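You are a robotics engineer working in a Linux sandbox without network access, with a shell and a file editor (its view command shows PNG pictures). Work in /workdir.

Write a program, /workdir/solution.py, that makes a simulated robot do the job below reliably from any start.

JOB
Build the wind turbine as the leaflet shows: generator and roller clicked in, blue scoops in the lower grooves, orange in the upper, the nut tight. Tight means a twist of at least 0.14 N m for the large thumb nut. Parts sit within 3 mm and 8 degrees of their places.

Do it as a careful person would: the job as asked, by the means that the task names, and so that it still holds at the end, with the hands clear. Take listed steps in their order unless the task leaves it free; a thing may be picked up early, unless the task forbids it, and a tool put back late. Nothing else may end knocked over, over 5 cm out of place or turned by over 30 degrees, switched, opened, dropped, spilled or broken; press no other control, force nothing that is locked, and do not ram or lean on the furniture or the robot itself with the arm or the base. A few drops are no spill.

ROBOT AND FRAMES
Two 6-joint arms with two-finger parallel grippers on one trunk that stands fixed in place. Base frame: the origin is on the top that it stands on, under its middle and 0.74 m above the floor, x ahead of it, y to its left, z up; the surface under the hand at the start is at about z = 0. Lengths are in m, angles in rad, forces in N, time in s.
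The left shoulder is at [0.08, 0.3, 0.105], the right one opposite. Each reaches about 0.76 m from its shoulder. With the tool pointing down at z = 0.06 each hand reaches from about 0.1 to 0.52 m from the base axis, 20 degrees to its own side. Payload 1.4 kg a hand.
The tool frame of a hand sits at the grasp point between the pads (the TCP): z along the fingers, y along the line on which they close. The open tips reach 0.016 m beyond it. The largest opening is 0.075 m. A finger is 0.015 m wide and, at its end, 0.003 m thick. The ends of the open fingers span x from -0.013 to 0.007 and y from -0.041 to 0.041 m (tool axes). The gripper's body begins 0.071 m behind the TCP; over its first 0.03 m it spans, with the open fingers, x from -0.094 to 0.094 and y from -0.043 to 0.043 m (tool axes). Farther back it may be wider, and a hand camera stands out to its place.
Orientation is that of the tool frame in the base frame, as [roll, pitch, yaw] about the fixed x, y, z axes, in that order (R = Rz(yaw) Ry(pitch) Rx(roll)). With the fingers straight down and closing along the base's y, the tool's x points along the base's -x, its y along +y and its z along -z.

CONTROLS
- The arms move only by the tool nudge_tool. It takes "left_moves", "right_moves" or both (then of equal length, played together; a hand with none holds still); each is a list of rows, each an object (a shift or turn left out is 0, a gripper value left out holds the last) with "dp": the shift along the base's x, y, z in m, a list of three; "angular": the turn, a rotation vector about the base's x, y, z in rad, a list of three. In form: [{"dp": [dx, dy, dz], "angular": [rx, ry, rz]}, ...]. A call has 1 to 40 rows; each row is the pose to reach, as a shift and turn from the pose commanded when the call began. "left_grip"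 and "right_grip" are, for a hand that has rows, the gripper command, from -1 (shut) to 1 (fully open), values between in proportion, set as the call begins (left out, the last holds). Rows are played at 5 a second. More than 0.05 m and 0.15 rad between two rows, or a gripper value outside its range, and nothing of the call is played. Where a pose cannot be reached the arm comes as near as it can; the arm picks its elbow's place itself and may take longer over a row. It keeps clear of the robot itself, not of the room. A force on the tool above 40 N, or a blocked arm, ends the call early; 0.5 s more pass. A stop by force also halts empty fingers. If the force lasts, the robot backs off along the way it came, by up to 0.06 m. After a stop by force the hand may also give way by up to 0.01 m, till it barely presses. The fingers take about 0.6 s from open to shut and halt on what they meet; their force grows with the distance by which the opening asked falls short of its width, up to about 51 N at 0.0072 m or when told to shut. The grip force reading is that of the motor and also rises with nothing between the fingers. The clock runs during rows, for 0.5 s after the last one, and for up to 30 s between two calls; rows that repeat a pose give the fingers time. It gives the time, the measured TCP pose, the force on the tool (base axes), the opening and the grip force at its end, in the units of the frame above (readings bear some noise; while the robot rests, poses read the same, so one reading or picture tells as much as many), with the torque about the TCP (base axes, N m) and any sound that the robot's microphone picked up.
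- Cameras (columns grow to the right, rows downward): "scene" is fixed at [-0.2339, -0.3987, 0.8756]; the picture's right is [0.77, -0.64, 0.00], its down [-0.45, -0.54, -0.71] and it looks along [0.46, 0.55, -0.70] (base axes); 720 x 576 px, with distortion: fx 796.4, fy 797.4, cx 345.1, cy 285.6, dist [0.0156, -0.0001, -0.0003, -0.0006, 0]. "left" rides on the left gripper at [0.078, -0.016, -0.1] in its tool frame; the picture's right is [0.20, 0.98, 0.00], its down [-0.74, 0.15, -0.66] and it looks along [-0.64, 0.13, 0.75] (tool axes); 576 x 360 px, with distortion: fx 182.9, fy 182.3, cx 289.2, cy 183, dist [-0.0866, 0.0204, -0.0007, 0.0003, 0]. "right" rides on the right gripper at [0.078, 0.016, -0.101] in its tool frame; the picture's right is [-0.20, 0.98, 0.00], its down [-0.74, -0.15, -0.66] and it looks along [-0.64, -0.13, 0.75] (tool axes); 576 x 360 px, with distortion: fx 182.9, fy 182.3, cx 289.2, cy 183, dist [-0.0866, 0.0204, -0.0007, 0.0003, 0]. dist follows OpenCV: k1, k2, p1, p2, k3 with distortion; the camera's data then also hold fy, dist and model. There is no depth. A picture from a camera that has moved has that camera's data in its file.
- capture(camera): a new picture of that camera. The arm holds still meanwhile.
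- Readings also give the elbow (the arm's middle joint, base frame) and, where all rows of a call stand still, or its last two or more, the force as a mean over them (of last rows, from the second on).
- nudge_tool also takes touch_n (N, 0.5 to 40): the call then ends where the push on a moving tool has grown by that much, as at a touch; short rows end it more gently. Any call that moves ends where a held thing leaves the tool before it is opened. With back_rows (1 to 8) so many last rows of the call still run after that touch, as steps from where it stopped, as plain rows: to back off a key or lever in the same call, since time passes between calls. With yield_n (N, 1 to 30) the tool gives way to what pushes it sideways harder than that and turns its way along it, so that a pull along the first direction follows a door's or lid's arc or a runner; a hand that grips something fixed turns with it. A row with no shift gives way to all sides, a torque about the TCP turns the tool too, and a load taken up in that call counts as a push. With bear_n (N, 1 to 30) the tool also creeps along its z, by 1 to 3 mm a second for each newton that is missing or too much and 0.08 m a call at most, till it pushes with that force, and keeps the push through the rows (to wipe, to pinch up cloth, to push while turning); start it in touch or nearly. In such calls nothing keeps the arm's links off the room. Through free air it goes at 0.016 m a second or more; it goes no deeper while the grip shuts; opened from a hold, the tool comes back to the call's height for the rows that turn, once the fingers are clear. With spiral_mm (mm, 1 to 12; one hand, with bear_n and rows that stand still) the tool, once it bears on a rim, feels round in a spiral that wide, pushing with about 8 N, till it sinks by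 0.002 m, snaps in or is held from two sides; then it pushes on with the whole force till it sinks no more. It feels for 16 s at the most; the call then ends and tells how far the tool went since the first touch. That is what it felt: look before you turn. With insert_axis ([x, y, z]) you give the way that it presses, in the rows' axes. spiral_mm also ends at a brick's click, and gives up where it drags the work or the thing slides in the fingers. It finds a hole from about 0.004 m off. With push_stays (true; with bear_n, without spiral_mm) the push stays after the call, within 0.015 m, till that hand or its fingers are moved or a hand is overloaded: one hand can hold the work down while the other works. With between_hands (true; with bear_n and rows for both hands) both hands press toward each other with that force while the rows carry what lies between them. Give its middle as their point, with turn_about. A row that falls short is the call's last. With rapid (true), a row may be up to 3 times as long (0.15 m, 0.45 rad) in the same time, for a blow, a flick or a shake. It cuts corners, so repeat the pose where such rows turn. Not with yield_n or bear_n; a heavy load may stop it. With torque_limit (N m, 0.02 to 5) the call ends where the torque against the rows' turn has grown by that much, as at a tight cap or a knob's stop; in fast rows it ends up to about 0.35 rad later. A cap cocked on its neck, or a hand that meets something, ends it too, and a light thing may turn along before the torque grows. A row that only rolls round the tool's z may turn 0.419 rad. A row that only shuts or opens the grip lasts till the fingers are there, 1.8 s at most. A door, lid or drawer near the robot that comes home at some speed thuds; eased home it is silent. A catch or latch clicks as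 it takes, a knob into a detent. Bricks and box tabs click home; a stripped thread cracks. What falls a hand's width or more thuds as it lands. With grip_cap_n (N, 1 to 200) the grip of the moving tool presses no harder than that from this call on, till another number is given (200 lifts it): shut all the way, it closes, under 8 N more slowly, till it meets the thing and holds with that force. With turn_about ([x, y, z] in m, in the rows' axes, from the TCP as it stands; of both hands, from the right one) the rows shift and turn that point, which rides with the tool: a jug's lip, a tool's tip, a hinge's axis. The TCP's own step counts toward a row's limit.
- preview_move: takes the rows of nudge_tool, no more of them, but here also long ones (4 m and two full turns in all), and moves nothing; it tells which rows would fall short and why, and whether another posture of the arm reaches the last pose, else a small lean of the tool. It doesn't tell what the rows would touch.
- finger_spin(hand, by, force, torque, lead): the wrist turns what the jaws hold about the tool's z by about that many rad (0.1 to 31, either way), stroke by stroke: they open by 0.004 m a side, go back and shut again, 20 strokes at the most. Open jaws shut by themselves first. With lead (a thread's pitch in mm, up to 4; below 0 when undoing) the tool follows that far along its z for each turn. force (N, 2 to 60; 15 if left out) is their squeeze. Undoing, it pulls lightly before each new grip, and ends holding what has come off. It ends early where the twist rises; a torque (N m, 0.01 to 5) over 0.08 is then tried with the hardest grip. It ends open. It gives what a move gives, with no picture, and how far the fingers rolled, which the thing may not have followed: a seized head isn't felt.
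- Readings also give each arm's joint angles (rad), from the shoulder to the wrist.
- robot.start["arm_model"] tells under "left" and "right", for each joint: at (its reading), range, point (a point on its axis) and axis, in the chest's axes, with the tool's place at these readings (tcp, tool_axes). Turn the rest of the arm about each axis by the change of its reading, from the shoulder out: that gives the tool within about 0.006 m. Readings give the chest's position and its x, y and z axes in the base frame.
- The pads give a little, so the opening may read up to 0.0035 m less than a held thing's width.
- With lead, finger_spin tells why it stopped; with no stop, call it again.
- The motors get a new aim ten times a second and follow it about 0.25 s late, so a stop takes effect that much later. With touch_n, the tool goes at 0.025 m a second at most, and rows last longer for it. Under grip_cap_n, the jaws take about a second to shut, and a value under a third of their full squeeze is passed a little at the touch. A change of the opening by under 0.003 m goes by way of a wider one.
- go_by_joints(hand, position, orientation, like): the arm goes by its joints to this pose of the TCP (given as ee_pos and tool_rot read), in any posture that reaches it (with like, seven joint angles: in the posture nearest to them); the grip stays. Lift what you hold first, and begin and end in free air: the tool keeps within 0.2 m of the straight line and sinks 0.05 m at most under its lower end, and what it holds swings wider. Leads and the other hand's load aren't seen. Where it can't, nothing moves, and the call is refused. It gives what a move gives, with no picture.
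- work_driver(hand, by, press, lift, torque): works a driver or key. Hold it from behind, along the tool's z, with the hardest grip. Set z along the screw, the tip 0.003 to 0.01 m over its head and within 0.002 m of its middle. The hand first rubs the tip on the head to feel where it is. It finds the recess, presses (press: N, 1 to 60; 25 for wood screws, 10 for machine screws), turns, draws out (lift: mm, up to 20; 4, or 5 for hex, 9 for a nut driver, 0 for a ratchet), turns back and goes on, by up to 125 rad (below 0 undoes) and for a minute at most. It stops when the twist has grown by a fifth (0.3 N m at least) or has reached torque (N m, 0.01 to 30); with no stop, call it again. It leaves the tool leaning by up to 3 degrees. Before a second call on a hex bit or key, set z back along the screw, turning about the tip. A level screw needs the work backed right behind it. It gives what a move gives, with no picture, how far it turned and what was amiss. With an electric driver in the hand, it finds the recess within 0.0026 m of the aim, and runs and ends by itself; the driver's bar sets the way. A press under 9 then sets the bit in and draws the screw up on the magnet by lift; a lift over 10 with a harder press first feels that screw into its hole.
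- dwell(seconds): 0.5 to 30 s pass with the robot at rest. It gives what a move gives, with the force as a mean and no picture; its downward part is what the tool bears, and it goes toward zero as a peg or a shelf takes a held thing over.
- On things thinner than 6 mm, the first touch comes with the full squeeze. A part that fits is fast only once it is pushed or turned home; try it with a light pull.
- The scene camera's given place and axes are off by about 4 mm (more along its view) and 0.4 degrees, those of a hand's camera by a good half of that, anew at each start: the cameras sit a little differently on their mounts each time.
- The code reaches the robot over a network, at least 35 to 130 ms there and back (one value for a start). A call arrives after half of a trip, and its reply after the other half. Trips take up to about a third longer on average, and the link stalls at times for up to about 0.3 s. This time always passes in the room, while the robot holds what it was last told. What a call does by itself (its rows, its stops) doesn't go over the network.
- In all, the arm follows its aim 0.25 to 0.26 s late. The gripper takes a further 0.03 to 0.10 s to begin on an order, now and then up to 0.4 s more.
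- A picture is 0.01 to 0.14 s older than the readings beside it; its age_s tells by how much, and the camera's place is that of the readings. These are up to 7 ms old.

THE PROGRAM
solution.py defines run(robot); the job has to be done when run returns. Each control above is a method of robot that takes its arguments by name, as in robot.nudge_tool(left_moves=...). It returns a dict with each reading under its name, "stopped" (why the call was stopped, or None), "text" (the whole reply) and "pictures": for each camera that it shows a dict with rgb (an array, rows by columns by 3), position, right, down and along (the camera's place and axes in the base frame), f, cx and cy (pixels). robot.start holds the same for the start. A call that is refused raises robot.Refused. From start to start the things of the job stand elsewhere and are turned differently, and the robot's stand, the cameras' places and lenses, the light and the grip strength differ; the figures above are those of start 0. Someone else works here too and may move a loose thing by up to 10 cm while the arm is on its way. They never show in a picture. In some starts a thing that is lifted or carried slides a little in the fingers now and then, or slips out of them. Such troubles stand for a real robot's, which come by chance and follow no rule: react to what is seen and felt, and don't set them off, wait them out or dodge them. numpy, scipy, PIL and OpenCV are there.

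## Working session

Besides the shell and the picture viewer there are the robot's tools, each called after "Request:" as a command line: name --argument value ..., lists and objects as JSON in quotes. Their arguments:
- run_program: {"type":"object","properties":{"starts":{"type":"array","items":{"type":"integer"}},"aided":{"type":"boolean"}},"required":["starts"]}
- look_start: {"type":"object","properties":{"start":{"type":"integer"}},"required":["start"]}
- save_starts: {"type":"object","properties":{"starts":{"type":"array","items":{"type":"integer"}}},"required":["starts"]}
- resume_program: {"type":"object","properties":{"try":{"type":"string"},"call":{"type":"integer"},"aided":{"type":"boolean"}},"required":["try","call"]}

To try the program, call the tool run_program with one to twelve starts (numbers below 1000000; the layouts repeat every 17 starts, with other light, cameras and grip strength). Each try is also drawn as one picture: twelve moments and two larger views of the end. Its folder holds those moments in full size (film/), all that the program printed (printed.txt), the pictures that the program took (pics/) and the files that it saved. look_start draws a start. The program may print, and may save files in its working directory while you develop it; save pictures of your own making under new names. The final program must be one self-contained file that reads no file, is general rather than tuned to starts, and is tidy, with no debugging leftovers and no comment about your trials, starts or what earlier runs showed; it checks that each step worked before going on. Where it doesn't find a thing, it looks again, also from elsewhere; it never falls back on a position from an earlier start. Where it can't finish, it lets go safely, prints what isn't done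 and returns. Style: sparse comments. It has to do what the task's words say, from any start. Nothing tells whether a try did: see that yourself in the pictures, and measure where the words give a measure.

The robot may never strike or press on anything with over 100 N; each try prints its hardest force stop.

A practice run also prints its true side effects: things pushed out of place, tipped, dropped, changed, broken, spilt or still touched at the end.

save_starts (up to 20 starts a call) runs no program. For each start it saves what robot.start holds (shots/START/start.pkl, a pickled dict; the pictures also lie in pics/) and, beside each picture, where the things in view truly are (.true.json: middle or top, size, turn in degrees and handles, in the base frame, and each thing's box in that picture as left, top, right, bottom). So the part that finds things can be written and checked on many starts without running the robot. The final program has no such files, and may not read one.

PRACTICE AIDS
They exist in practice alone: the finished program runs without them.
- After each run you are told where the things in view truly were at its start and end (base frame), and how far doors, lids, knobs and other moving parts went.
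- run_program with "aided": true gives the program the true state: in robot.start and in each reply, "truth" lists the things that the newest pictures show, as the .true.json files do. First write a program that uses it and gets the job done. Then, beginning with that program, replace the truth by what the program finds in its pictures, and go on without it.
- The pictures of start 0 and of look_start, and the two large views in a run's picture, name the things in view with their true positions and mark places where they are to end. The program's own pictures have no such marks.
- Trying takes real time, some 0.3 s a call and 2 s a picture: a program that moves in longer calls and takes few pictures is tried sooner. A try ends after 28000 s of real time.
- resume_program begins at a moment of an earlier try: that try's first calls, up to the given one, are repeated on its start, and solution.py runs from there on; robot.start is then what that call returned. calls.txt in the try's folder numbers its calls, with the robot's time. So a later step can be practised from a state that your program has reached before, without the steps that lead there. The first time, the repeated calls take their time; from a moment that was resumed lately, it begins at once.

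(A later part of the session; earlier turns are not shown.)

View /workdir/tmp/b250.png

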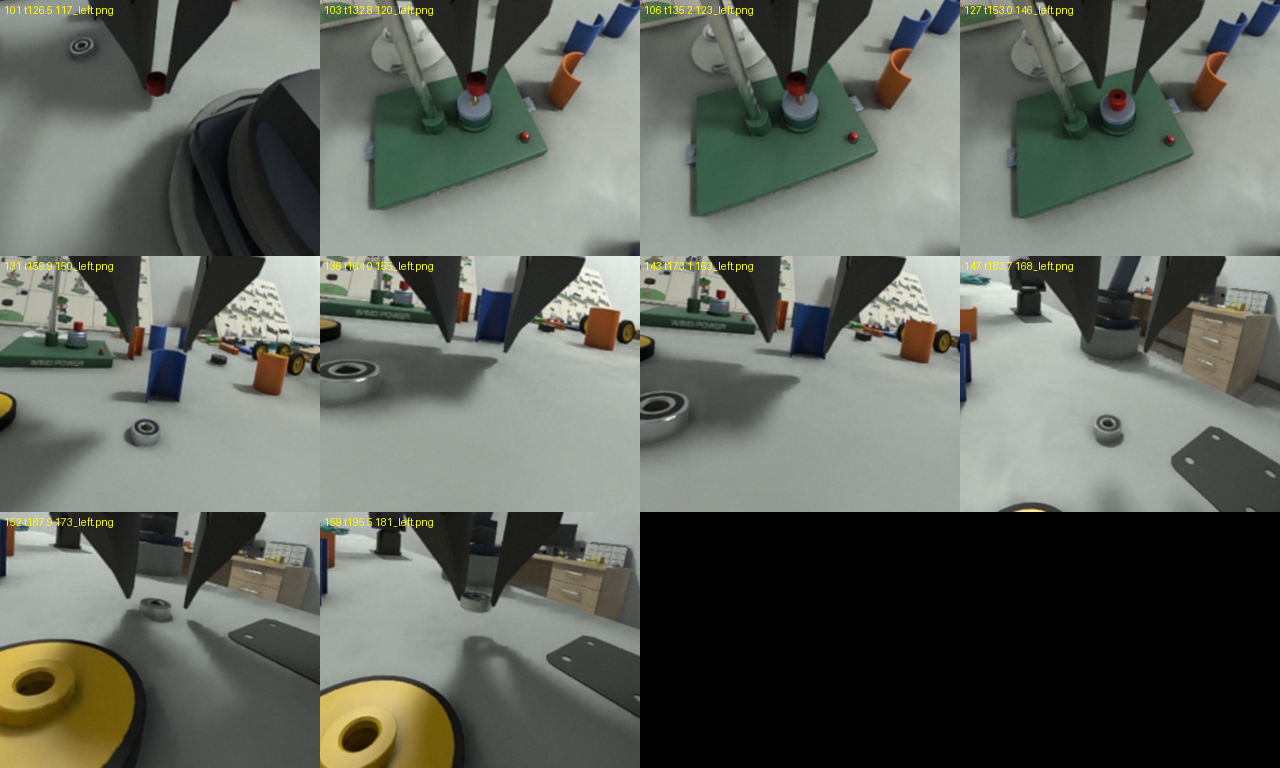

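View /workdir/tmp/b237.png

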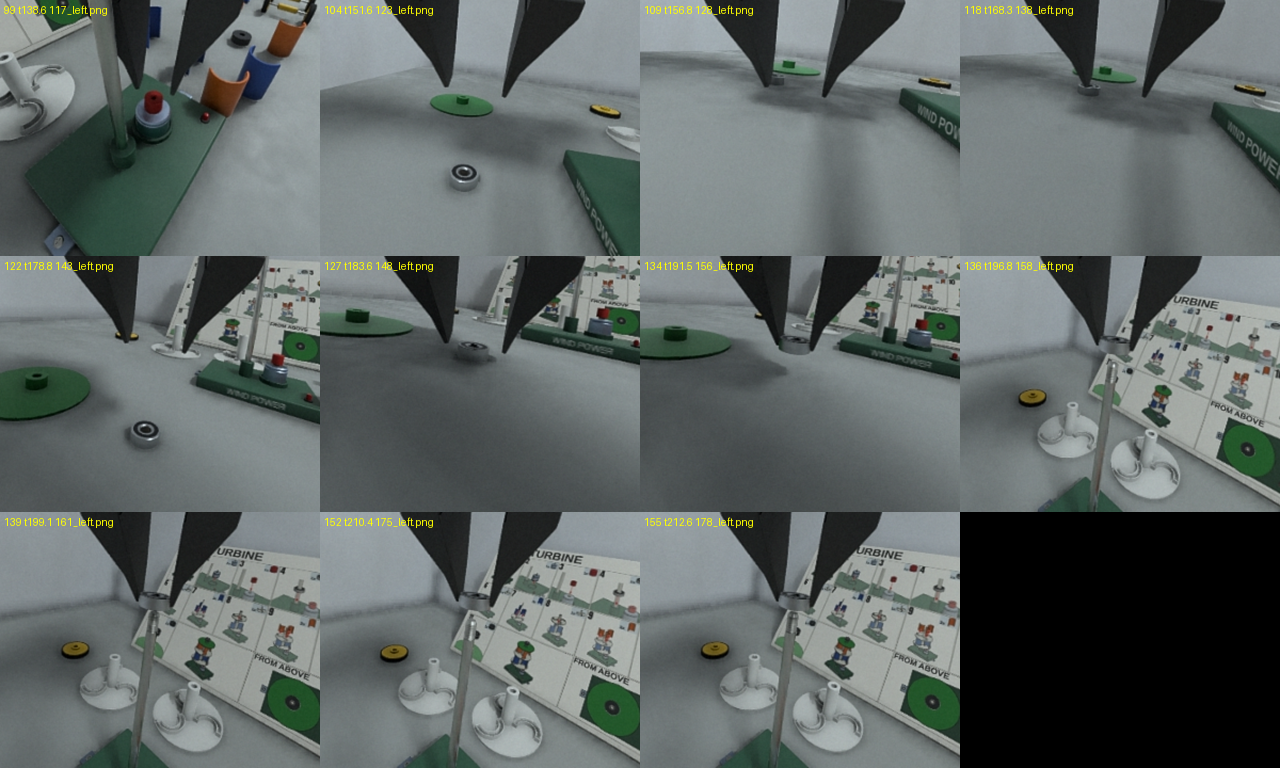

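Request:
run_program --starts '[256,257,258,259,260,1003,2012,3021,4030,5039,6048,7057]'

```text
start 256: the program ran to its end; ended at 1052 s after 737 calls; force stops 0; side effects: none; picture: runs/075_start256/film.png
truly, at the start (base frame, m): ball bearing middle [0.272, 0.067, 0.004], turned -53.0 degrees; drive wheel middle [0.157, 0.029, 0.007], turned -38.0 degrees; rotor plate middle [0.414, 0.321, 0.028], turned -73.0 degrees; blue scoop middle [0.185, -0.063, 0.026], turned 15.0 degrees; blue scoop middle [0.37, -0.075, 0.026], turned 123.0 degrees; blue scoop middle [0.264, 0.256, 0.026], turned -3.0 degrees; rotor plate middle [0.457, 0.149, 0.028], turned -160.0 degrees; orange scoop middle [0.273, 0.338, 0.026], turned -44.0 degrees; orange scoop middle [0.212, -0.116, 0.026], turned 49.0 degrees; orange scoop middle [0.442, -0.079, 0.026], turned 136.0 degrees; rotor disc middle [0.208, 0.442, 0.007], turned 156.0 degrees; generator middle [0.132, -0.116, 0.018], turned -60.0 degrees; drive roller middle [0.391, 0.009, 0.006], turned -84.0 degrees; large thumb nut middle [0.453, -0.003, 0.008], turned -56.0 degrees; axle keeper middle [0.395, -0.32, 0.005], turned -90.0 degrees; axle keeper middle [0.395, -0.26, 0.005], turned -90.0 degrees
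truly, at the end (base frame, m): rotor plate middle [0.345, 0.175, 0.086], turned -91.0 degrees; blue scoop middle [0.315, 0.182, 0.087], turned 149.0 degrees; blue scoop middle [0.354, 0.144, 0.087], turned -92.0 degrees; rotor plate middle [0.345, 0.175, 0.142], turned -155.0 degrees; orange scoop middle [0.375, 0.165, 0.143], turned -33.0 degrees; orange scoop middle [0.322, 0.154, 0.143], turned -154.0 degrees; rotor disc middle [0.345, 0.175, 0.177], turned 75.0 degrees; generator middle [0.345, 0.14, 0.034], turned 24.0 degrees; large thumb nut middle [0.345, 0.175, 0.192], turned 8.0 degrees; buggy chassis middle [0.455, -0.51, 0.028], turned -90.0 degrees; roof panel middle [0.485, -0.688, 0.014], turned -90.0 degrees; wheel axle middle [0.285, -0.31, 0.022], turned -90.0 degrees; wheel axle middle [0.285, -0.23, 0.022], turned -90.0 degrees

start 257: the program ran to its end; ended at 1068 s after 730 calls; force stops 0; side effects: none; picture: runs/075_start257/film.png
truly, at the start (base frame, m): ball bearing middle [0.453, 0.048, 0.004], turned -138.0 degrees; drive wheel middle [0.301, 0.447, 0.007], turned 47.0 degrees; rotor plate middle [0.43, 0.562, 0.028], turned 43.0 degrees; blue scoop middle [0.299, 0.136, 0.026], turned -77.0 degrees; blue scoop middle [0.243, 0.107, 0.026], turned 19.0 degrees; rotor plate middle [0.447, 0.313, 0.028], turned 71.0 degrees; orange scoop middle [0.186, 0.186, 0.026], turned -130.0 degrees; orange scoop middle [0.356, 0.008, 0.026], turned 7.0 degrees; orange scoop middle [0.225, -0.073, 0.026], turned -73.0 degrees; rotor disc middle [0.148, 0.512, 0.007], turned -154.0 degrees; generator middle [0.386, 0.423, 0.018], turned 70.0 degrees; drive roller middle [0.235, 0.19, 0.006], turned -129.0 degrees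; large thumb nut middle [0.392, 0.088, 0.008], turned -149.0 degrees; axle keeper middle [0.395, -0.22, 0.005], turned -90.0 degrees; buggy chassis middle [0.455, -0.41, 0.028], turned -90.0 degrees; twin cell holder middle [0.49, -0.21, 0.009], turned -90.0 degrees
truly, at the end (base frame, m): rotor plate middle [0.345, 0.275, 0.086], turned 32.0 degrees; blue scoop middle [0.315, 0.281, 0.087], turned 150.0 degrees; blue scoop middle [0.355, 0.245, 0.087], turned -86.0 degrees; rotor plate middle [0.345, 0.275, 0.142], turned 92.0 degrees; orange scoop middle [0.325, 0.252, 0.143], turned -148.0 degrees; rotor disc middle [0.345, 0.275, 0.177], turned 117.0 degrees; large thumb nut middle [0.345, 0.275, 0.192], turned -81.0 degrees; roof panel middle [0.485, -0.588, 0.014], turned -90.0 degrees; panel rest middle [0.485, -0.588, 0.006], turned -90.0 degrees; buggy chassis middle [0.455, -0.41, 0.028], turned -90.0 degrees

start 258: the program ran to its end; ended at 1186 s after 856 calls; force stops 0; side effects: none; picture: runs/075_start258/film.png
truly, at the start (base frame, m): ball bearing middle [0.404, -0.166, 0.004], turned -41.0 degrees; drive wheel middle [0.229, 0.172, 0.007], turned 137.0 degrees; rotor plate middle [0.365, 0.173, 0.028], turned 131.0 degrees; blue scoop middle [0.087, 0.132, 0.026], turned 87.0 degrees; blue scoop middle [0.163, -0.138, 0.026], turned 25.0 degrees; blue scoop middle [0.256, -0.133, 0.026], turned -145.0 degrees; rotor plate middle [0.429, 0.001, 0.028], turned 94.0 degrees; orange scoop middle [0.375, -0.102, 0.026], turned -122.0 degrees; orange scoop middle [0.094, -0.032, 0.026], turned -33.0 degrees; orange scoop middle [0.38, -0.264, 0.026], turned -168.0 degrees; rotor disc middle [0.247, 0.341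, 0.007], turned 22.0 degrees; generator middle [0.484, -0.263, 0.018], turned 86.0 degrees; drive roller middle [0.155, -0.065, 0.006], turned 120.0 degrees; large thumb nut middle [0.32, -0.121, 0.008], turned 35.0 degrees; solar battery middle [0.421, -0.368, 0.011], turned 90.0 degrees; bumper middle [0.345, -0.355, 0.007], turned -90.0 degrees
truly, at the end (base frame, m): rotor plate middle [0.295, 0.025, 0.086], turned 149.0 degrees; blue scoop middle [0.304, -0.005, 0.087], turned -91.0 degrees; blue scoop middle [0.265, 0.033, 0.087], turned 148.0 degrees; rotor plate middle [0.295, 0.025, 0.142], turned 90.0 degrees; orange scoop middle [0.274, 0.002, 0.143], turned -152.0 degrees; orange scoop middle [0.326, 0.017, 0.143], turned -30.0 degrees; orange scoop middle [0.286, 0.055, 0.143], turned 90.0 degrees; rotor disc middle [0.295, 0.025, 0.177], turned -95.0 degrees; generator middle [0.295, -0.01, 0.034], turned -166.0 degrees; large thumb nut middle [0.295, 0.025, 0.192], turned 64.0 degrees; wheel axle middle [0.235, -0.46, 0.022], turned -90.0 degrees; buggy chassis middle [0.405, -0.66, 0.028], turned -90.0 degrees; axle keeper middle [0.345, -0.47, 0.005], turned -90.0 degrees; wheel axle middle [0.235, -0.38, 0.022], turned -90.0 degrees; axle keeper middle [0.345, -0.41, 0.005], turned -90.0 degrees; roof panel middle [0.435, -0.838, 0.014], turned -90.0 degrees
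Trying again: the roller is not where it was.

start 259: the program ran to its end; ended at 1270 s after 915 calls; force stops 0; side effects: none; picture: runs/075_start259/film.png
truly, at the start (base frame, m): ball bearing middle [0.192, -0.059, 0.004], turned 53.0 degrees; drive wheel middle [0.185, 0.156, 0.007], turned 130.0 degrees; rotor plate middle [0.409, 0.326, 0.028], turned -81.0 degrees; blue scoop middle [0.337, -0.17, 0.026], turned -66.0 degrees; blue scoop middle [0.412, -0.088, 0.026], turned -44.0 degrees; blue scoop middle [0.252, -0.058, 0.026], turned -81.0 degrees; rotor plate middle [0.412, 0.022, 0.028], turned 92.0 degrees; orange scoop middle [0.556, -0.204, 0.026], turned -41.0 degrees; orange scoop middle [0.162, 0.019, 0.026], turned -74.0 degrees; orange scoop middle [0.18, -0.229, 0.026], turned 62.0 degrees; rotor disc middle [0.249, 0.373, 0.007], turned -26.0 degrees; generator middle [0.274, 0.251, 0.018], turned 140.0 degrees; drive roller middle [0.05, -0.064, 0.006], turned 10.0 degrees; large thumb nut middle [0.368, 0.153, 0.008], turned -60.0 degrees; solar battery middle [0.421, -0.318, 0.011], turned 90.0 degrees; bumper middle [0.345, -0.305, 0.007], turned -90.0 degrees
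truly, at the end (base frame, m): rotor plate middle [0.295, 0.075, 0.142], turned -150.0 degrees; blue scoop middle [0.265, 0.081, 0.087], turned 151.0 degrees; rotor plate middle [0.295, 0.075, 0.086], turned 151.0 degrees; orange scoop middle [0.274, 0.052, 0.143], turned -150.0 degrees; rotor disc middle [0.295, 0.075, 0.177], turned -116.0 degrees; large thumb nut middle [0.295, 0.075, 0.192], turned 55.0 degrees; buggy chassis middle [0.405, -0.61, 0.028], turned -90.0 degrees; wheel axle middle [0.235, -0.41, 0.022], turned -90.0 degrees; axle keeper middle [0.345, -0.42, 0.005], turned -90.0 degrees; roof panel middle [0.435, -0.788, 0.014], turned -90.0 degrees; wheel axle middle [0.235, -0.33, 0.022], turned -90.0 degrees; axle keeper middle [0.345, -0.36, 0.005], turned -90.0 degrees; twin cell holder middle [0.44, -0.41, 0.009], turned -90.0 degrees; buggy leaflet middle [0.594, -0.61, 0.133], turned -90.0 degrees; bumper middle [0.345, -0.305, 0.007], turned -90.0 degrees; solar battery middle [0.421, -0.318, 0.011], turned 90.0 degrees
Trying again: the plate is not where it was.

start 260: the program ran to its end; ended at 1155 s after 814 calls; force stops 0; side effects: none; picture: runs/075_start260/film.png
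truly, at the start (base frame, m): ball bearing middle [0.409, -0.06, 0.004], turned 112.0 degrees; drive wheel middle [0.34, 0.242, 0.007], turned 34.0 degrees; rotor plate middle [0.475, 0.213, 0.028], turned -90.0 degrees; blue scoop middle [0.191, 0.121, 0.026], turned -56.0 degrees; blue scoop middle [0.285, -0.135, 0.026], turned 180.0 degrees; blue scoop middle [0.293, -0.08, 0.026], turned 140.0 degrees; rotor plate middle [0.46, 0.074, 0.028], turned 36.0 degrees; orange scoop middle [0.143, -0.109, 0.026], turned 52.0 degrees; orange scoop middle [0.236, -0.024, 0.026], turned -28.0 degrees; rotor disc middle [0.383, 0.388, 0.007], turned -58.0 degrees; generator middle [0.257, 0.035, 0.018], turned 121.0 degrees; drive roller middle [0.499, -0.077, 0.006], turned -137.0 degrees; large thumb nut middle [0.368, -0.214, 0.008], turned -47.0 degrees; bumper middle [0.395, -0.305, 0.007], turned -90.0 degrees; axle keeper middle [0.395, -0.36, 0.005], turned -90.0 degrees; solar battery middle [0.471, -0.318, 0.011], turned 90.0 degrees
truly, at the end (base frame, m): rotor plate middle [0.345, 0.075, 0.142], turned -150.0 degrees; blue scoop middle [0.355, 0.045, 0.087], turned -91.0 degrees; blue scoop middle [0.315, 0.083, 0.087], turned 149.0 degrees; rotor plate middle [0.345, 0.075, 0.086], turned 30.0 degrees; orange scoop middle [0.324, 0.053, 0.143], turned -151.0 degrees; orange scoop middle [0.336, 0.105, 0.143], turned 89.0 degrees; rotor disc middle [0.345, 0.075, 0.177], turned -111.0 degrees; generator middle [0.345, 0.04, 0.034], turned 62.0 degrees; large thumb nut middle [0.345, 0.075, 0.192], turned 19.0 degrees; buggy chassis middle [0.455, -0.61, 0.028], turned -90.0 degrees; roof panel middle [0.485, -0.788, 0.014], turned -90.0 degrees;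 wheel axle middle [0.285, -0.33, 0.022], turned -90.0 degrees; axle keeper middle [0.395, -0.36, 0.005], turned -90.0 degrees; twin cell holder middle [0.49, -0.41, 0.009], turned -90.0 degrees; bumper middle [0.395, -0.305, 0.007], turned -90.0 degrees

start 1003: the program ran to its end; ended at 1173 s after 846 calls; force stops 0; side effects: none; picture: runs/075_start1003/film.png
truly, at the start (base frame, m): ball bearing middle [0.45, -0.047, 0.004], turned 93.0 degrees; drive wheel middle [0.209, 0.466, 0.007], turned 172.0 degrees; rotor plate middle [0.353, 0.29, 0.028], turned -89.0 degrees; blue scoop middle [0.123, 0.179, 0.026], turned 180.0 degrees; blue scoop middle [0.508, -0.01, 0.026], turned -128.0 degrees; blue scoop middle [0.228, 0.006, 0.026], turned -135.0 degrees; rotor plate middle [0.48, 0.13, 0.028], turned -90.0 degrees; orange scoop middle [0.305, -0.071, 0.026], turned -134.0 degrees; orange scoop middle [0.196, 0.068, 0.026], turned 14.0 degrees; orange scoop middle [0.222, 0.123, 0.026], turned -55.0 degrees; rotor disc middle [0.428, 0.466, 0.007], turned -172.0 degrees; generator middle [0.313, -0.178, 0.018], turned -62.0 degrees; drive roller middle [0.16, -0.009, 0.006], turned -71.0 degrees; large thumb nut middle [0.438, 0.007, 0.008], turned -77.0 degrees; axle keeper middle [0.395, -0.31, 0.005], turned -90.0 degrees; bumper middle [0.395, -0.255, 0.007], turned -90.0 degrees
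truly, at the end (base frame, m): rotor plate middle [0.345, 0.125, 0.142], turned -149.0 degrees; blue scoop middle [0.355, 0.095, 0.087], turned -93.0 degrees; blue scoop middle [0.315, 0.132, 0.087], turned 150.0 degrees; rotor plate middle [0.345, 0.125, 0.086], turned -90.0 degrees; orange scoop middle [0.324, 0.102, 0.143], turned -151.0 degrees; orange scoop middle [0.335, 0.154, 0.143], turned 91.0 degrees; orange scoop middle [0.376, 0.118, 0.143], turned -29.0 degrees; rotor disc middle [0.345, 0.125, 0.177], turned 134.0 degrees; generator middle [0.345, 0.09, 0.034], turned -110.0 degrees; large thumb nut middle [0.345, 0.125, 0.192], turned -46.0 degrees; buggy chassis middle [0.455, -0.56, 0.028], turned -90.0 degrees; roof panel middle [0.485, -0.738, 0.014], turned -90.0 degrees; wheel axle middle [0.285, -0.28, 0.022], turned -90.0 degrees
Trying again: the orange is not where it was.

start 2012: the program ran to its end; ended at 1078 s after 748 calls; force stops 0; side effects: none; picture: runs/075_start2012/film.png
truly, at the start (base frame, m): ball bearing middle [0.366, -0.088, 0.004], turned -1.0 degrees; drive wheel middle [0.233, 0.041, 0.007], turned 48.0 degrees; rotor plate middle [0.458, 0.365, 0.028], turned 109.0 degrees; blue scoop middle [0.259, 0.329, 0.026], turned 103.0 degrees; blue scoop middle [0.237, 0.265, 0.026], turned 38.0 degrees; blue scoop middle [0.223, 0.153, 0.026], turned -127.0 degrees; rotor plate middle [0.473, 0.187, 0.028], turned -88.0 degrees; orange scoop middle [0.178, -0.149, 0.026], turned -68.0 degrees; orange scoop middle [0.469, 0.037, 0.026], turned 120.0 degrees; orange scoop middle [0.412, 0.012, 0.026], turned 79.0 degrees; rotor disc middle [0.181, 0.463, 0.007], turned 124.0 degrees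; generator middle [0.176, 0.282, 0.018], turned -62.0 degrees; drive roller middle [0.309, 0.252, 0.006], turned -118.0 degrees; large thumb nut middle [0.41, -0.152, 0.008], turned 164.0 degrees; axle keeper middle [0.395, -0.32, 0.005], turned -90.0 degrees; axle keeper middle [0.395, -0.26, 0.005], turned -90.0 degrees
truly, at the end (base frame, m): rotor plate middle [0.345, 0.175, 0.142], turned 89.0 degrees; blue scoop middle [0.354, 0.144, 0.087], turned -92.0 degrees; blue scoop middle [0.315, 0.183, 0.087], turned 148.0 degrees; rotor plate middle [0.345, 0.175, 0.086], turned -91.0 degrees; orange scoop middle [0.324, 0.153, 0.143], turned -152.0 degrees; rotor disc middle [0.345, 0.175, 0.177], turned 33.0 degrees; generator middle [0.345, 0.14, 0.034], turned -159.0 degrees; large thumb nut middle [0.345, 0.175, 0.192], turned -82.0 degrees; roof panel middle [0.485, -0.688, 0.014], turned -90.0 degrees; buggy chassis middle [0.455, -0.51, 0.028], turned -90.0 degrees; wheel axle middle [0.285, -0.31, 0.022], turned -90.0 degrees; axle keeper middle [0.395, -0.32, 0.005], turned -90.0 degrees

start 3021: the program ran to its end; ended at 1187 s after 836 calls; force stops 0; side effects: none; picture: runs/075_start3021/film.png
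truly, at the start (base frame, m): ball bearing middle [0.157, 0.087, 0.004], turned -126.0 degrees; drive wheel middle [0.193, 0.208, 0.007], turned -169.0 degrees; rotor plate middle [0.437, 0.386, 0.028], turned -51.0 degrees; blue scoop middle [0.209, 0.053, 0.026], turned -97.0 degrees; blue scoop middle [0.394, -0.016, 0.026], turned 95.0 degrees; blue scoop middle [0.409, -0.094, 0.026], turned 96.0 degrees; rotor plate middle [0.476, 0.19, 0.028], turned -89.0 degrees; orange scoop middle [0.347, 0.047, 0.026], turned -40.0 degrees; orange scoop middle [0.499, 0.032, 0.026], turned 163.0 degrees; orange scoop middle [0.201, -0.099, 0.026], turned 34.0 degrees; rotor disc middle [0.277, 0.539, 0.007], turned -2.0 degrees; generator middle [0.332, -0.014, 0.018], turned -165.0 degrees; drive roller middle [0.08, 0.034, 0.006], turned -80.0 degrees; large thumb nut middle [0.313, -0.107, 0.008], turned -164.0 degrees; axle keeper middle [0.395, -0.32, 0.005], turned -90.0 degrees; axle keeper middle [0.395, -0.26, 0.005], turned -90.0 degrees
truly, at the end (base frame, m): rotor plate middle [0.345, 0.175, 0.086], turned -91.0 degrees; blue scoop middle [0.354, 0.145, 0.087], turned -91.0 degrees; blue scoop middle [0.315, 0.183, 0.087], turned 148.0 degrees; rotor plate middle [0.345, 0.175, 0.142], turned -154.0 degrees; orange scoop middle [0.322, 0.154, 0.143], turned -154.0 degrees; rotor disc middle [0.345, 0.175, 0.177], turned -71.0 degrees; generator middle [0.345, 0.14, 0.034], turned 73.0 degrees; large thumb nut middle [0.345, 0.175, 0.192], turned -96.0 degrees; roof panel middle [0.485, -0.688, 0.014], turned -90.0 degrees; buggy chassis middle [0.455, -0.51, 0.028], turned -90.0 degrees; wheel axle middle [0.285, -0.31, 0.022], turned -90.0 degrees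; axle keeper middle [0.395, -0.32, 0.005], turned -90.0 degrees
Trying again: the generator slipped out of the fingers.
Trying again: the plate slipped out of the fingers.

start 4030: the program ran to its end; ended at 1025 s after 754 calls; force stops 0; side effects: none; picture: runs/075_start4030/film.png
truly, at the start (base frame, m): ball bearing middle [0.272, 0.067, 0.004], turned -53.0 degrees; drive wheel middle [0.157, 0.029, 0.007], turned -38.0 degrees; rotor plate middle [0.414, 0.321, 0.028], turned -73.0 degrees; blue scoop middle [0.185, -0.063, 0.026], turned 15.0 degrees; blue scoop middle [0.37, -0.075, 0.026], turned 123.0 degrees; blue scoop middle [0.264, 0.256, 0.026], turned -3.0 degrees; rotor plate middle [0.457, 0.149, 0.028], turned -160.0 degrees; orange scoop middle [0.273, 0.338, 0.026], turned -44.0 degrees; orange scoop middle [0.212, -0.116, 0.026], turned 49.0 degrees; orange scoop middle [0.442, -0.079, 0.026], turned 136.0 degrees; rotor disc middle [0.208, 0.442, 0.007], turned 156.0 degrees; generator middle [0.132, -0.116, 0.018], turned -60.0 degrees; drive roller middle [0.391, 0.009, 0.006], turned -84.0 degrees; large thumb nut middle [0.453, -0.003, 0.008], turned -56.0 degrees; axle keeper middle [0.395, -0.32, 0.005], turned -90.0 degrees; axle keeper middle [0.395, -0.26, 0.005], turned -90.0 degrees
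truly, at the end (base frame, m): rotor plate middle [0.345, 0.175, 0.086], turned -90.0 degrees; blue scoop middle [0.354, 0.145, 0.087], turned -88.0 degrees; blue scoop middle [0.315, 0.182, 0.087], turned 149.0 degrees; rotor plate middle [0.345, 0.175, 0.142], turned -152.0 degrees; orange scoop middle [0.376, 0.166, 0.143], turned -33.0 degrees; orange scoop middle [0.323, 0.153, 0.143], turned -151.0 degrees; rotor disc middle [0.345, 0.175, 0.177], turned 77.0 degrees; generator middle [0.345, 0.14, 0.034], turned 24.0 degrees; large thumb nut middle [0.345, 0.175, 0.192], turned 8.0 degrees; roof panel middle [0.485, -0.688, 0.014], turned -90.0 degrees; buggy chassis middle [0.455, -0.51, 0.028], turned -90.0 degrees; wheel axle middle [0.285, -0.31, 0.022], turned -90.0 degrees; axle keeper middle [0.395, -0.32, 0.005], turned -90.0 degrees; wheel axle middle [0.285, -0.23, 0.022], turned -90.0 degrees

start 5039: the program ran to its end; ended at 1243 s after 854 calls; force stops 0; side effects: none; picture: runs/075_start5039/film.png
truly, at the start (base frame, m): ball bearing middle [0.21, -0.041, 0.004], turned 156.0 degrees; drive wheel middle [0.215, 0.314, 0.007], turned 29.0 degrees; rotor plate middle [0.202, 0.055, 0.028], turned 88.0 degrees; blue scoop middle [0.461, -0.098, 0.026], turned -180.0 degrees; blue scoop middle [0.145, -0.205, 0.026], turned 165.0 degrees; blue scoop middle [0.414, -0.174, 0.026], turned -62.0 degrees; rotor plate middle [0.446, 0.337, 0.028], turned -70.0 degrees; orange scoop middle [0.306, -0.023, 0.026], turned -118.0 degrees; orange scoop middle [0.26, -0.08, 0.026], turned 162.0 degrees; orange scoop middle [0.399, -0.116, 0.026], turned -112.0 degrees; rotor disc middle [0.23, 0.498, 0.007], turned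 46.0 degrees; generator middle [0.403, -0.044, 0.018], turned 19.0 degrees; drive roller middle [0.283, -0.161, 0.006], turned -69.0 degrees; large thumb nut middle [0.429, 0.011, 0.008], turned 53.0 degrees; axle keeper middle [0.395, -0.31, 0.005], turned -90.0 degrees; bumper middle [0.395, -0.255, 0.007], turned -90.0 degrees
truly, at the end (base frame, m): rotor plate middle [0.345, 0.125, 0.142], turned 92.0 degrees; blue scoop middle [0.315, 0.131, 0.087], turned 153.0 degrees; blue scoop middle [0.356, 0.095, 0.087], turned -89.0 degrees; rotor plate middle [0.345, 0.125, 0.086], turned -87.0 degrees; orange scoop middle [0.325, 0.101, 0.143], turned -149.0 degrees; orange scoop middle [0.336, 0.154, 0.143], turned 92.0 degrees; rotor disc middle [0.345, 0.125, 0.177], turned -43.0 degrees; generator middle [0.345, 0.09, 0.034], turned 3.0 degrees; large thumb nut middle [0.345, 0.125, 0.192], turned 88.0 degrees; buggy chassis middle [0.455, -0.56, 0.028], turned -90.0 degrees; roof panel middle [0.485, -0.738, 0.014], turned -90.0 degrees; wheel axle middle [0.285, -0.36, 0.022], turned -90.0 degrees; axle keeper middle [0.395, -0.37, 0.005], turned -90.0 degrees; wheel axle middle [0.285, -0.28, 0.022], turned -90.0 degrees
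Trying again: the generator is not where it was.

start 6048: the program ran to its end; ended at 240 s after 180 calls; force stops 0; side effects: none; picture: runs/075_start6048/film.png
truly, at the start (base frame, m): ball bearing middle [0.393, 0.048, 0.004], turned -120.0 degrees; drive wheel middle [0.162, 0.321, 0.007], turned 36.0 degrees; rotor plate middle [0.416, 0.316, 0.028], turned -100.0 degrees; blue scoop middle [0.12, -0.093, 0.026], turned -34.0 degrees; blue scoop middle [0.315, 0.289, 0.026], turned 88.0 degrees; blue scoop middle [0.397, -0.071, 0.026], turned 16.0 degrees; rotor plate middle [0.463, 0.159, 0.028], turned 149.0 degrees; orange scoop middle [0.493, -0.142, 0.026], turned 133.0 degrees; orange scoop middle [0.249, -0.022, 0.026], turned 80.0 degrees; orange scoop middle [0.311, 0.003, 0.026], turned -64.0 degrees; rotor disc middle [0.45, 0.509, 0.007], turned -24.0 degrees; generator middle [0.221, 0.129, 0.018], turned 176.0 degrees; drive roller middle [0.338, -0.074, 0.006], turned -144.0 degrees; large thumb nut middle [0.241, 0.251, 0.008], turned -105.0 degrees; axle keeper middle [0.395, -0.32, 0.005], turned -90.0 degrees; axle keeper middle [0.395, -0.26, 0.005], turned -90.0 degrees
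truly, at the end (base frame, m): ball bearing middle [0.345, 0.175, 0.041], turned -120.0 degrees; drive wheel middle [0.132, 0.245, 0.007], turned 35.0 degrees; rotor plate middle [0.416, 0.316, 0.028], turned -100.0 degrees; blue scoop middle [0.12, -0.093, 0.026], turned -34.0 degrees; blue scoop middle [0.315, 0.289, 0.026], turned 88.0 degrees; blue scoop middle [0.397, -0.071, 0.026], turned 16.0 degrees; rotor plate middle [0.463, 0.159, 0.028], turned 149.0 degrees; orange scoop middle [0.493, -0.142, 0.026], turned 133.0 degrees; orange scoop middle [0.249, -0.022, 0.026], turned 80.0 degrees; orange scoop middle [0.311, 0.003, 0.026], turned -64.0 degrees; rotor disc middle [0.45, 0.509, 0.007], turned -24.0 degrees; generator middle [0.345, 0.14, 0.034], turned 175.0 degrees; drive roller middle [0.345, 0.14, 0.048], turned 155.0 degrees; large thumb nut middle [0.241, 0.251, 0.008], turned -105.0 degrees; roof panel middle [0.485, -0.688, 0.014], turned -90.0 degrees; buggy chassis middle [0.455, -0.51, 0.028], turned -90.0 degrees
Trying again: the wheel is not where it was.
Trying again: the left arm stopped short.
Trying again: the left arm stopped short.
Trying again: the left arm stopped short.
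Trying again: the left arm stopped short.
Trying again: the left arm stopped short.
Trying again: the left arm stopped short.
Trying again: the left arm stopped short.
Trying again: the left arm stopped short.
Trying again: the left arm stopped short.
Trying again: the left arm stopped short.
Stopped: the left arm stopped short. Not fitted: wheel, plate, blue, blue, blue, plate, orange, orange, orange, disc, nut

start 7057: the program ran to its end; ended at 1102 s after 770 calls; force stops 0; side effects: none; picture: runs/075_start7057/film.png
truly, at the start (base frame, m): ball bearing middle [0.453, 0.048, 0.004], turned -138.0 degrees; drive wheel middle [0.301, 0.447, 0.007], turned 47.0 degrees; rotor plate middle [0.43, 0.562, 0.028], turned 43.0 degrees; blue scoop middle [0.215, 0.33, 0.026], turned -89.0 degrees; blue scoop middle [0.299, 0.136, 0.026], turned -77.0 degrees; blue scoop middle [0.243, 0.107, 0.026], turned 19.0 degrees; rotor plate middle [0.447, 0.313, 0.028], turned 71.0 degrees; orange scoop middle [0.186, 0.186, 0.026], turned -130.0 degrees; orange scoop middle [0.356, 0.008, 0.026], turned 7.0 degrees; orange scoop middle [0.225, -0.073, 0.026], turned -73.0 degrees; rotor disc middle [0.148, 0.512, 0.007], turned -154.0 degrees; generator middle [0.386, 0.423, 0.018], turned 70.0 degrees; drive roller middle [0.235, 0.19, 0.006], turned -129.0 degrees; large thumb nut middle [0.392, 0.088, 0.008], turned -149.0 degrees; axle keeper middle [0.395, -0.22, 0.005], turned -90.0 degrees; buggy chassis middle [0.455, -0.41, 0.028], turned -90.0 degrees
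truly, at the end (base frame, m): rotor plate middle [0.345, 0.275, 0.086], turned 28.0 degrees; blue scoop middle [0.314, 0.283, 0.087], turned 146.0 degrees; blue scoop middle [0.354, 0.244, 0.087], turned -92.0 degrees; rotor plate middle [0.345, 0.275, 0.142], turned 89.0 degrees; orange scoop middle [0.323, 0.252, 0.143], turned -152.0 degrees; orange scoop middle [0.336, 0.305, 0.143], turned 89.0 degrees; orange scoop middle [0.376, 0.267, 0.143], turned -31.0 degrees; rotor disc middle [0.345, 0.275, 0.177], turned 115.0 degrees; generator middle [0.345, 0.24, 0.034], turned 10.0 degrees; drive roller middle [0.345, 0.24, 0.048], turned -163.0 degrees; large thumb nut middle [0.345, 0.275, 0.192], turned -83.0 degrees; roof panel middle [0.485, -0.588, 0.014], turned -90.0 degrees; panel rest middle [0.485, -0.588, 0.006], turned -90.0 degrees
```

```bash
cd /workdir && cat dev/f_arm.py; tail -45 runs/075_start6048/calls.txt | tr '\n' ';'
```

```text
from e_find import *


# ------------------------------------------------------------- moving arms

class Setback(Exception):
    """A step did not work out."""


class Unseen(Setback):
    """A thing has been looked for from everywhere."""


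class Slipped(Setback):
    """A part has left the fingers."""


WIDEST = 0.075


class Arm:
    def __init__(self, cell, hand):
        self.cell, self.hand, self.calibrated, self.surveys = cell, hand, False, 0
        self.parked, self.goal, self.shunned = False, None, []
        self.held, self.held_gap, self.opening, self.stopover = None, 0.0, WIDEST, None
        self.slack = np.array([2, 3.7, 4.5, 10, 11.5, 11.5]) * 1e-3
        self.aim = self.reading = self.pose_in(cell.robot.start)
        self.tool = Tool(hand, inverse(hand, self.reading))
        self.camera = Node(camera_mount(hand), self.tool)
        self.fingers = [Node(Pose(), self.tool, kind) for kind in ('finger+', 'finger-')]
        self.palm, self.links, self.fittings = Node(Pose(), self.tool, 'palm'), Node(Pose()), Node(Pose(), self.tool)
        cell.belief.assume(self.tool, np.diag(Tool.VARIANCE)).assume(self.camera, doubt(1.8, 2, 0.25, 0.25))
        self.read(cell.robot.start)

    def pose_in(self, reply):
        turn = Rotation.from_euler('xyz', reply[self.hand + '_tool_rot'])
        return Pose(reply[self.hand + '_ee_pos'], turn.as_matrix())

    def read(self, reply):
        self.reading, self.gap = self.pose_in(reply), reply[self.hand + '_finger_gap']
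        self.joints = list(reply[self.hand + '_joint angles'])
        self.force, self.torque = (np.array(reply[self.hand + key]) for key in ('_contact_force', '_wrist_torque'))
        self.cell.belief.fade(self.tool, self.tool.follow(inverse(self.hand, self.reading)), Tool.VARIANCE)
        for finger, side in zip(self.fingers, (1, -1)):
            finger.state = Pose((0, side * self.gap / 2, 0))
        self.links.state, self.links.shape = self.tool.seat, Shape(Balls(*link_balls(self.hand, self.tool.angles)))
        centres, radii = hand_balls(self.hand, round(self.gap / MM))
        behind = centres[:, 2] < -0.06
        self.fittings.shape = Shape(Balls(centres[behind], radii[behind] + 5 * MM))

    def rows(self, aims):
        steps = [aim.minus(self.aim) for aim in aims]
        return {self.hand + '_moves': [{'dp': step[:3].tolist(), 'angular': step[3:].tolist()} for step in steps]}

    def play(self, aims, gap=None, **options):
        """Sends the aims as rows; gives the last reply."""
        aims = [row for start, aim in zip([self.aim, *aims], aims) for row in self.ramp(aim, 0.24, start)]
        self.parked = False
        if gap is not None:
            options[self.hand + '_grip'] = float(np.clip(2 * gap / WIDEST - 1, -1, 1))
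        for first in range(0, len(aims), 40):
            batch = aims[first:first + 40]
            reply = self.cell.take(self.cell.robot.nudge_tool(**self.rows(batch), **options))
            if reply['stopped'] or 'out of reach' in reply['text']:
                self.aim = self.reading
                break
            self.aim = batch[-1]
        self.check_hold()
        return reply

    def inch(self, shift=(0, 0, 0)):
        """A tiny step to an absolute aim, which the arm keeps more closely than a row."""
        robot, aim = self.cell.robot, self.aim.shifted(shift)
        try:
            reply = robot.go_by_joints(hand=self.hand, position=aim.p.tolist(), like=self.joints,
                                       orientation=Rotation.from_matrix(aim.R).as_euler('xyz').tolist())
        except robot.Refused:
            reply = robot.nudge_tool(**self.rows([aim]))
        self.cell.take(reply)
        self.aim = self.reading if reply['stopped'] else aim
        self.check_hold()

    def check_hold(self):
        """After a slip the fingers open on the spot, as they may have shut on a thinner end of the part."""
        if self.held and self.gap < max(self.held_gap - 5 * MM, 1.2 * MM):
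            part, self.held = self.held, None
            self.cell.lost.append(Node(on_table(part.world), None, part.kind))
            self.grip(self.held_gap + 8 * MM)
            raise Slipped(f'the {part.kind} slipped out of the fingers')

    def ramp(self, aim, speed, start=None):
        """Aims along a straight line."""
        start = start or self.aim
        step = aim.minus(start)
        rows = int(max(norm(step[:3]) / (0.2 * speed), norm(step[3:]) / 0.14)) + 1
        return [start.plus(step * (i + 1) / rows) for i in range(rows)]

    def grip(self, gap, force=200):
        self.play([self.aim] * (3 if gap else 5), gap, grip_cap_n=force)

    def aim_for(self, pose):
        angles = self.tool.angles_for(pose)
        if self.tool.room(angles) < -0.02:
            raise Setback('a pose is out of reach')
        return self.tool.reading_at(angles)

    def lag(self):
        return inverse(self.hand, self.aim) - self.tool.q

    def slide(self, pose, speed=0.06):
        """A straight move. Each joint's aim leads by the slack that friction takes up."""
        goal, lag = inverse(self.hand, self.aim_for(pose)), np.clip(self.lag(), -1.6 * self.slack, 1.6 * self.slack)
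        way = np.tanh((goal - self.tool.q) / 0.002)
        lead = lag + (self.slack * way - lag * np.abs(way)) * np.where(lag * np.sign(way) > self.slack / 2, 0.4, 1)
        start, aim = (forward(self.hand, angles + lead)[0] for angles in (self.tool.q, goal))
        return self.play(self.ramp(aim, speed, start) + [aim])

    def sink(self, point, goal, steer_above=0.0, press=5.0):
        """Steers a point of the tool down to a goal by millimetres. At a touch it eases off and ends."""
        forces, leads = [], []
        for count in range(25):
            miss = goal - self.tool.world(point)
            if miss[2] > -0.5 * MM:
                break
            self.inch(np.r_[np.clip(0.65 * miss[:2], -2 * MM, 2 * MM) * (-miss[2] > steer_above), -MM])
            forces.append(self.force[2])
            leads.append(self.aim.p - self.reading.p)
            strain = leads[-1] - np.median(leads[:4], axis=0)
            if forces[-1] > min(max(forces[:4]), 10) + press or count > 3 and norm(strain) > (1.5 + 0.4 * press) * MM:
                self.inch(-0.8 * strain)
                break
        debug('   sink', *forces)

    def rise(self):
        """Straight up over everything, leaning outward as the wrist demands."""
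        pose, across = self.tool.world, self.tool.axes[1]
        lean = 0.5 + self.tool.angles[1:4].sum()
        self.slide(pose.plus(np.r_[max(0.265 - pose.p[2], 0) * UP, -max(lean, 0) * across]), 0.12)

    def lift(self, height, speed=0.03):
        """Straight up by this much; where the wrist is at its end, the hand leans outward a little."""
        poses = [self.tool.world.plus(np.r_[height * UP, -lean * self.tool.axes[1]]) for lean in np.arange(8) * 0.02]
        self.slide(max(poses, key=lambda pose: min(self.tool.room(self.tool.angles_for(pose)), -0.01)), speed)

    def clearance(self, postures, obstacles, gap=None, load=None):
        """Least distance of the arm and its load from the obstacles in each posture."""
        hand, radii = hand_balls(self.hand, round((self.gap if gap is None else gap) / MM))
        if load is not None:
            hand, radii = np.vstack([hand, load]), np.r_[radii, np.zeros(len(load))]
        centres, own = [], []
        for angles in postures:
            links, link_radii = link_balls(self.hand, angles)
            balls = forward(self.hand, angles)[0](hand)
            own.append(np.min(Balls(links[:7], link_radii[:7] - 5 * MM).distance(balls) - radii))
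            centres.append(np.vstack([links[3:], balls]))
        radii = np.tile(np.r_[link_radii[3:], radii], len(postures))
        centres = self.tool.seat(np.vstack(centres))
        distance = centres[:, 2] + np.where(radii < 5 * MM, 0.012, 0)
        for thing in obstacles:
            near = np.flatnonzero(norm(centres - thing.world(thing.shape.middle)) < thing.shape.size + radii + 0.05)
            for solid in thing.shape.solids if len(near) else ():
                distance[near] = np.minimum(distance[near], solid.distance(thing.world.local(centres[near])))
        return np.minimum((distance - radii).reshape(len(postures), -1).min(1), own)

    def can_take(self, pose, margin, gap=None):
        angles = self.tool.angles_for(pose)
        return self.tool.room(angles) > 0.02 and self.clearance([angles], self.cell.obstacles(self), gap)[0] > margin

    def would_go(self, pose):
        """Whether the robot, which keeps well clear of itself, would go straight to this pose."""
        return 'fall short' not in self.cell.robot.preview_move(**self.rows([self.aim_for(pose)]))['text']

    def dislike(self, pose):
        """An added cost for poses like those at which something has gone wrong."""
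        widths = (0.05, 0.05, 0.2, 0.45, 0.45, 0.45)
        return sum(5 * np.exp(-norm(pose.minus(other) / widths) ** 2) for other in self.shunned)

    def load(self):
        return self.held.state(skin(self.held.kind)) if self.held else None

    def posture(self, bearing, reach, height, tilt, swivel=0.0):
        spot = arm_root(self.hand) * (1, 1, 0) + polar(bearing, reach, height)
        return inverse(self.hand, Pose(spot, hand_rotation(bearing, tilt) @ rot_z(-swivel)))

    def stops_near(self, angles, scattered):
        """Postures by way of which this one may be left or reached, with so many scattered round it."""
        pose = self.tool.pose_at(angles)
        shifts = [*np.outer((0.03, 0.07, 0.12), UP), *polar(pose.yaw + np.arange(8) * np.pi / 4, 0.07, 0.03)]
        stops = [self.tool.angles_for(pose.shifted(shift)) for shift in shifts]
        stops += [self.posture(angles[0], *stop, angles[5] * share) for stop in STOPS for share in (0, 1)]
        for batch in angles + np.random.default_rng(0).normal(0, 0.22, (scattered, 8, 6)):
            free = self.clearance(batch, self.cell.obstacles(self), load=self.load())
            stops.append(batch[np.argmax(np.minimum(free, [self.tool.room(q) for q in batch]))])
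        return [q for q in stops if self.tool.room(q) > 0.02]

    def route(self, goal):
        """Postures that lead to the goal clear of everything known."""
        start, obstacles, load = self.tool.angles, self.cell.obstacles(self), self.load()
        ends = [self.tool.pose_at(angles) for angles in (start, goal)]
        at_ends = self.clearance([start, goal], obstacles, load=load)
        for margin, flare, scattered in ROUTINGS if self.calibrated else WARY_ROUTINGS:
            stops = [start, goal] + self.stops_near(start, scattered) + self.stops_near(goal, scattered)
            lengths = cdist(stops * JOINT_WEIGHTS, stops * JOINT_WEIGHTS) + 0.03
            costs, clear = lengths.copy(), set()
            while True:
                before = dijkstra(costs, indices=1, return_predecessors=True)[1]
                if before[0] < 0:
                    break
                path = [0]
                while path[-1] != 1:
                    path.append(before[path[-1]])
                for i, j in set(zip(path, path[1:])) - clear:
                    between = np.linspace(stops[i], stops[j], int(lengths[i, j] / 0.008))
                    spots = np.array([self.tool.pose_at(angles).p for angles in between])
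                    eased = [min(room, 0.7 * room) - MM + flare * np.maximum(norm(spots - end.p) - 0.025, 0)
                             for room, end in zip(at_ends, ends)]
                    if np.any(self.clearance(between, obstacles, load=load) < np.minimum(margin, np.minimum(*eased))):
                        costs[i, j] = costs[j, i] = np.inf
                        break
                    clear.add((i, j))
                else:
                    return [stops[i] for i in path]
        raise Setback('there is no free way for the arm')

    def leg(self, start, end):
        """Aims from one posture to another, the closer together the nearer the arm is to something."""
        shares = np.linspace(0, 1, int(norm((end - start) * JOINT_WEIGHTS) / 0.006) + 2)
        postures = start + shares[:, None] * (end - start)
        poses = [forward(self.hand, angles)[0] for angles in postures]
        steps = np.array([later.minus(earlier) for earlier, later in zip(poses, poses[1:])])
        way = np.r_[0, np.cumsum(np.maximum(norm(steps[:, :3]), 0.3 * norm(steps[:, 3:])))]
        stride = np.clip(0.7 * self.clearance(postures, self.cell.obstacles(self), load=self.load()), 6 * MM, 0.04)
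        stride[[0, -1]] = np.minimum(stride[[0, -1]], 0.02)
        stride = (stride + 0.35 * np.abs(way[:, None] - way)).min(1)
        rows = np.r_[0, np.cumsum(np.diff(way) / stride[1:])]
        shares = np.interp(np.linspace(0, rows[-1], int(rows[-1]) + 2)[1:], rows, shares)
        return [self.tool.reading_at(start + share * (end - start)) for share in shares]

    def go_to(self, posture):
        """Goes to a posture by a free way."""
        if self.tool.room(posture) < 0:
            raise Setback('a pose is out of reach')
        path = self.route(posture)
        aims = self.ramp(self.tool.reading_at(path[0]), 0.1)
        for start, end in zip(path, path[1:]):
            aims += self.leg(start, end)
        reply = self.play(aims + aims[-1:] * 2)
        if reply['stopped'] or norm(self.tool.world.p - self.tool.pose_at(posture).p) > 0.025:
            raise Setback(f'the {self.hand} arm stopped short')
        self.slack += 0.1 * (np.abs(self.lag()) - self.slack) * (np.abs(path[-1] - path[-2]) > 0.05)

    def travel(self, pose):
        self.goal = pose
        try:
            self.go_to(self.tool.angles_for(pose))
        except Setback as trouble:
            if not isinstance(trouble, Slipped):
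                self.shun()
            raise

    def shun(self):
        self.shunned.append(self.goal)


JOINT_WEIGHTS = np.array([0.35, 0.35, 0.3, 0.22, 0.2, 0.2])
STOPS = ((0.2, 0.14, 0.1), (0.24, 0.27, 0.5), (0.36, 0.28, 0.55), (0.33, 0.15, 0.25))
# Tries at a route: its margin, how fast that grows from a cramped end, and how many postures are scattered.
ROUTINGS = (0.025, 0.3, 0), (0.012, 0.15, 0), (0.012, 0.1, 25), (0.007, 0.04, 25)
WARY_ROUTINGS = (0.05, 0.2, 0), (0.03, 0.1, 0), (0.025, 0.1, 25)
136 154.9 s go_by_joints;137 155.6 s go_by_joints;138 156.4 s go_by_joints;139 157.2 s go_by_joints;140 158.0 s go_by_joints;141 161.2 s nudge_tool;142 162.4 s nudge_tool;143 164.0 s nudge_tool;144 164.0 s capture;145 164.1 s capture;146 171.8 s nudge_tool;147 173.2 s nudge_tool;148 173.2 s capture;149 173.3 s capture;150 173.9 s preview_move;151 175.9 s nudge_tool;152 177.4 s nudge_tool;153 177.5 s capture;154 178.9 s nudge_tool;155 180.3 s nudge_tool;156 180.4 s capture;157 180.5 s capture;158 184.3 s nudge_tool;159 188.0 s nudge_tool;160 191.0 s nudge_tool;161 192.8 s nudge_tool;162 196.2 s nudge_tool;163 197.4 s nudge_tool;164 200.6 s nudge_tool;165 202.4 s nudge_tool;166 205.7 s nudge_tool;167 206.8 s nudge_tool;168 210.2 s nudge_tool;169 211.4 s nudge_tool;170 215.0 s nudge_tool;171 216.6 s nudge_tool;172 219.9 s nudge_tool;173 221.1 s nudge_tool;174 224.6 s nudge_tool;175 225.8 s nudge_tool;176 229.6 s nudge_tool;177 230.8 s nudge_tool;178 234.7 s nudge_tool;179 236.3 s nudge_tool;180 239.8 s nudge_tool;
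```

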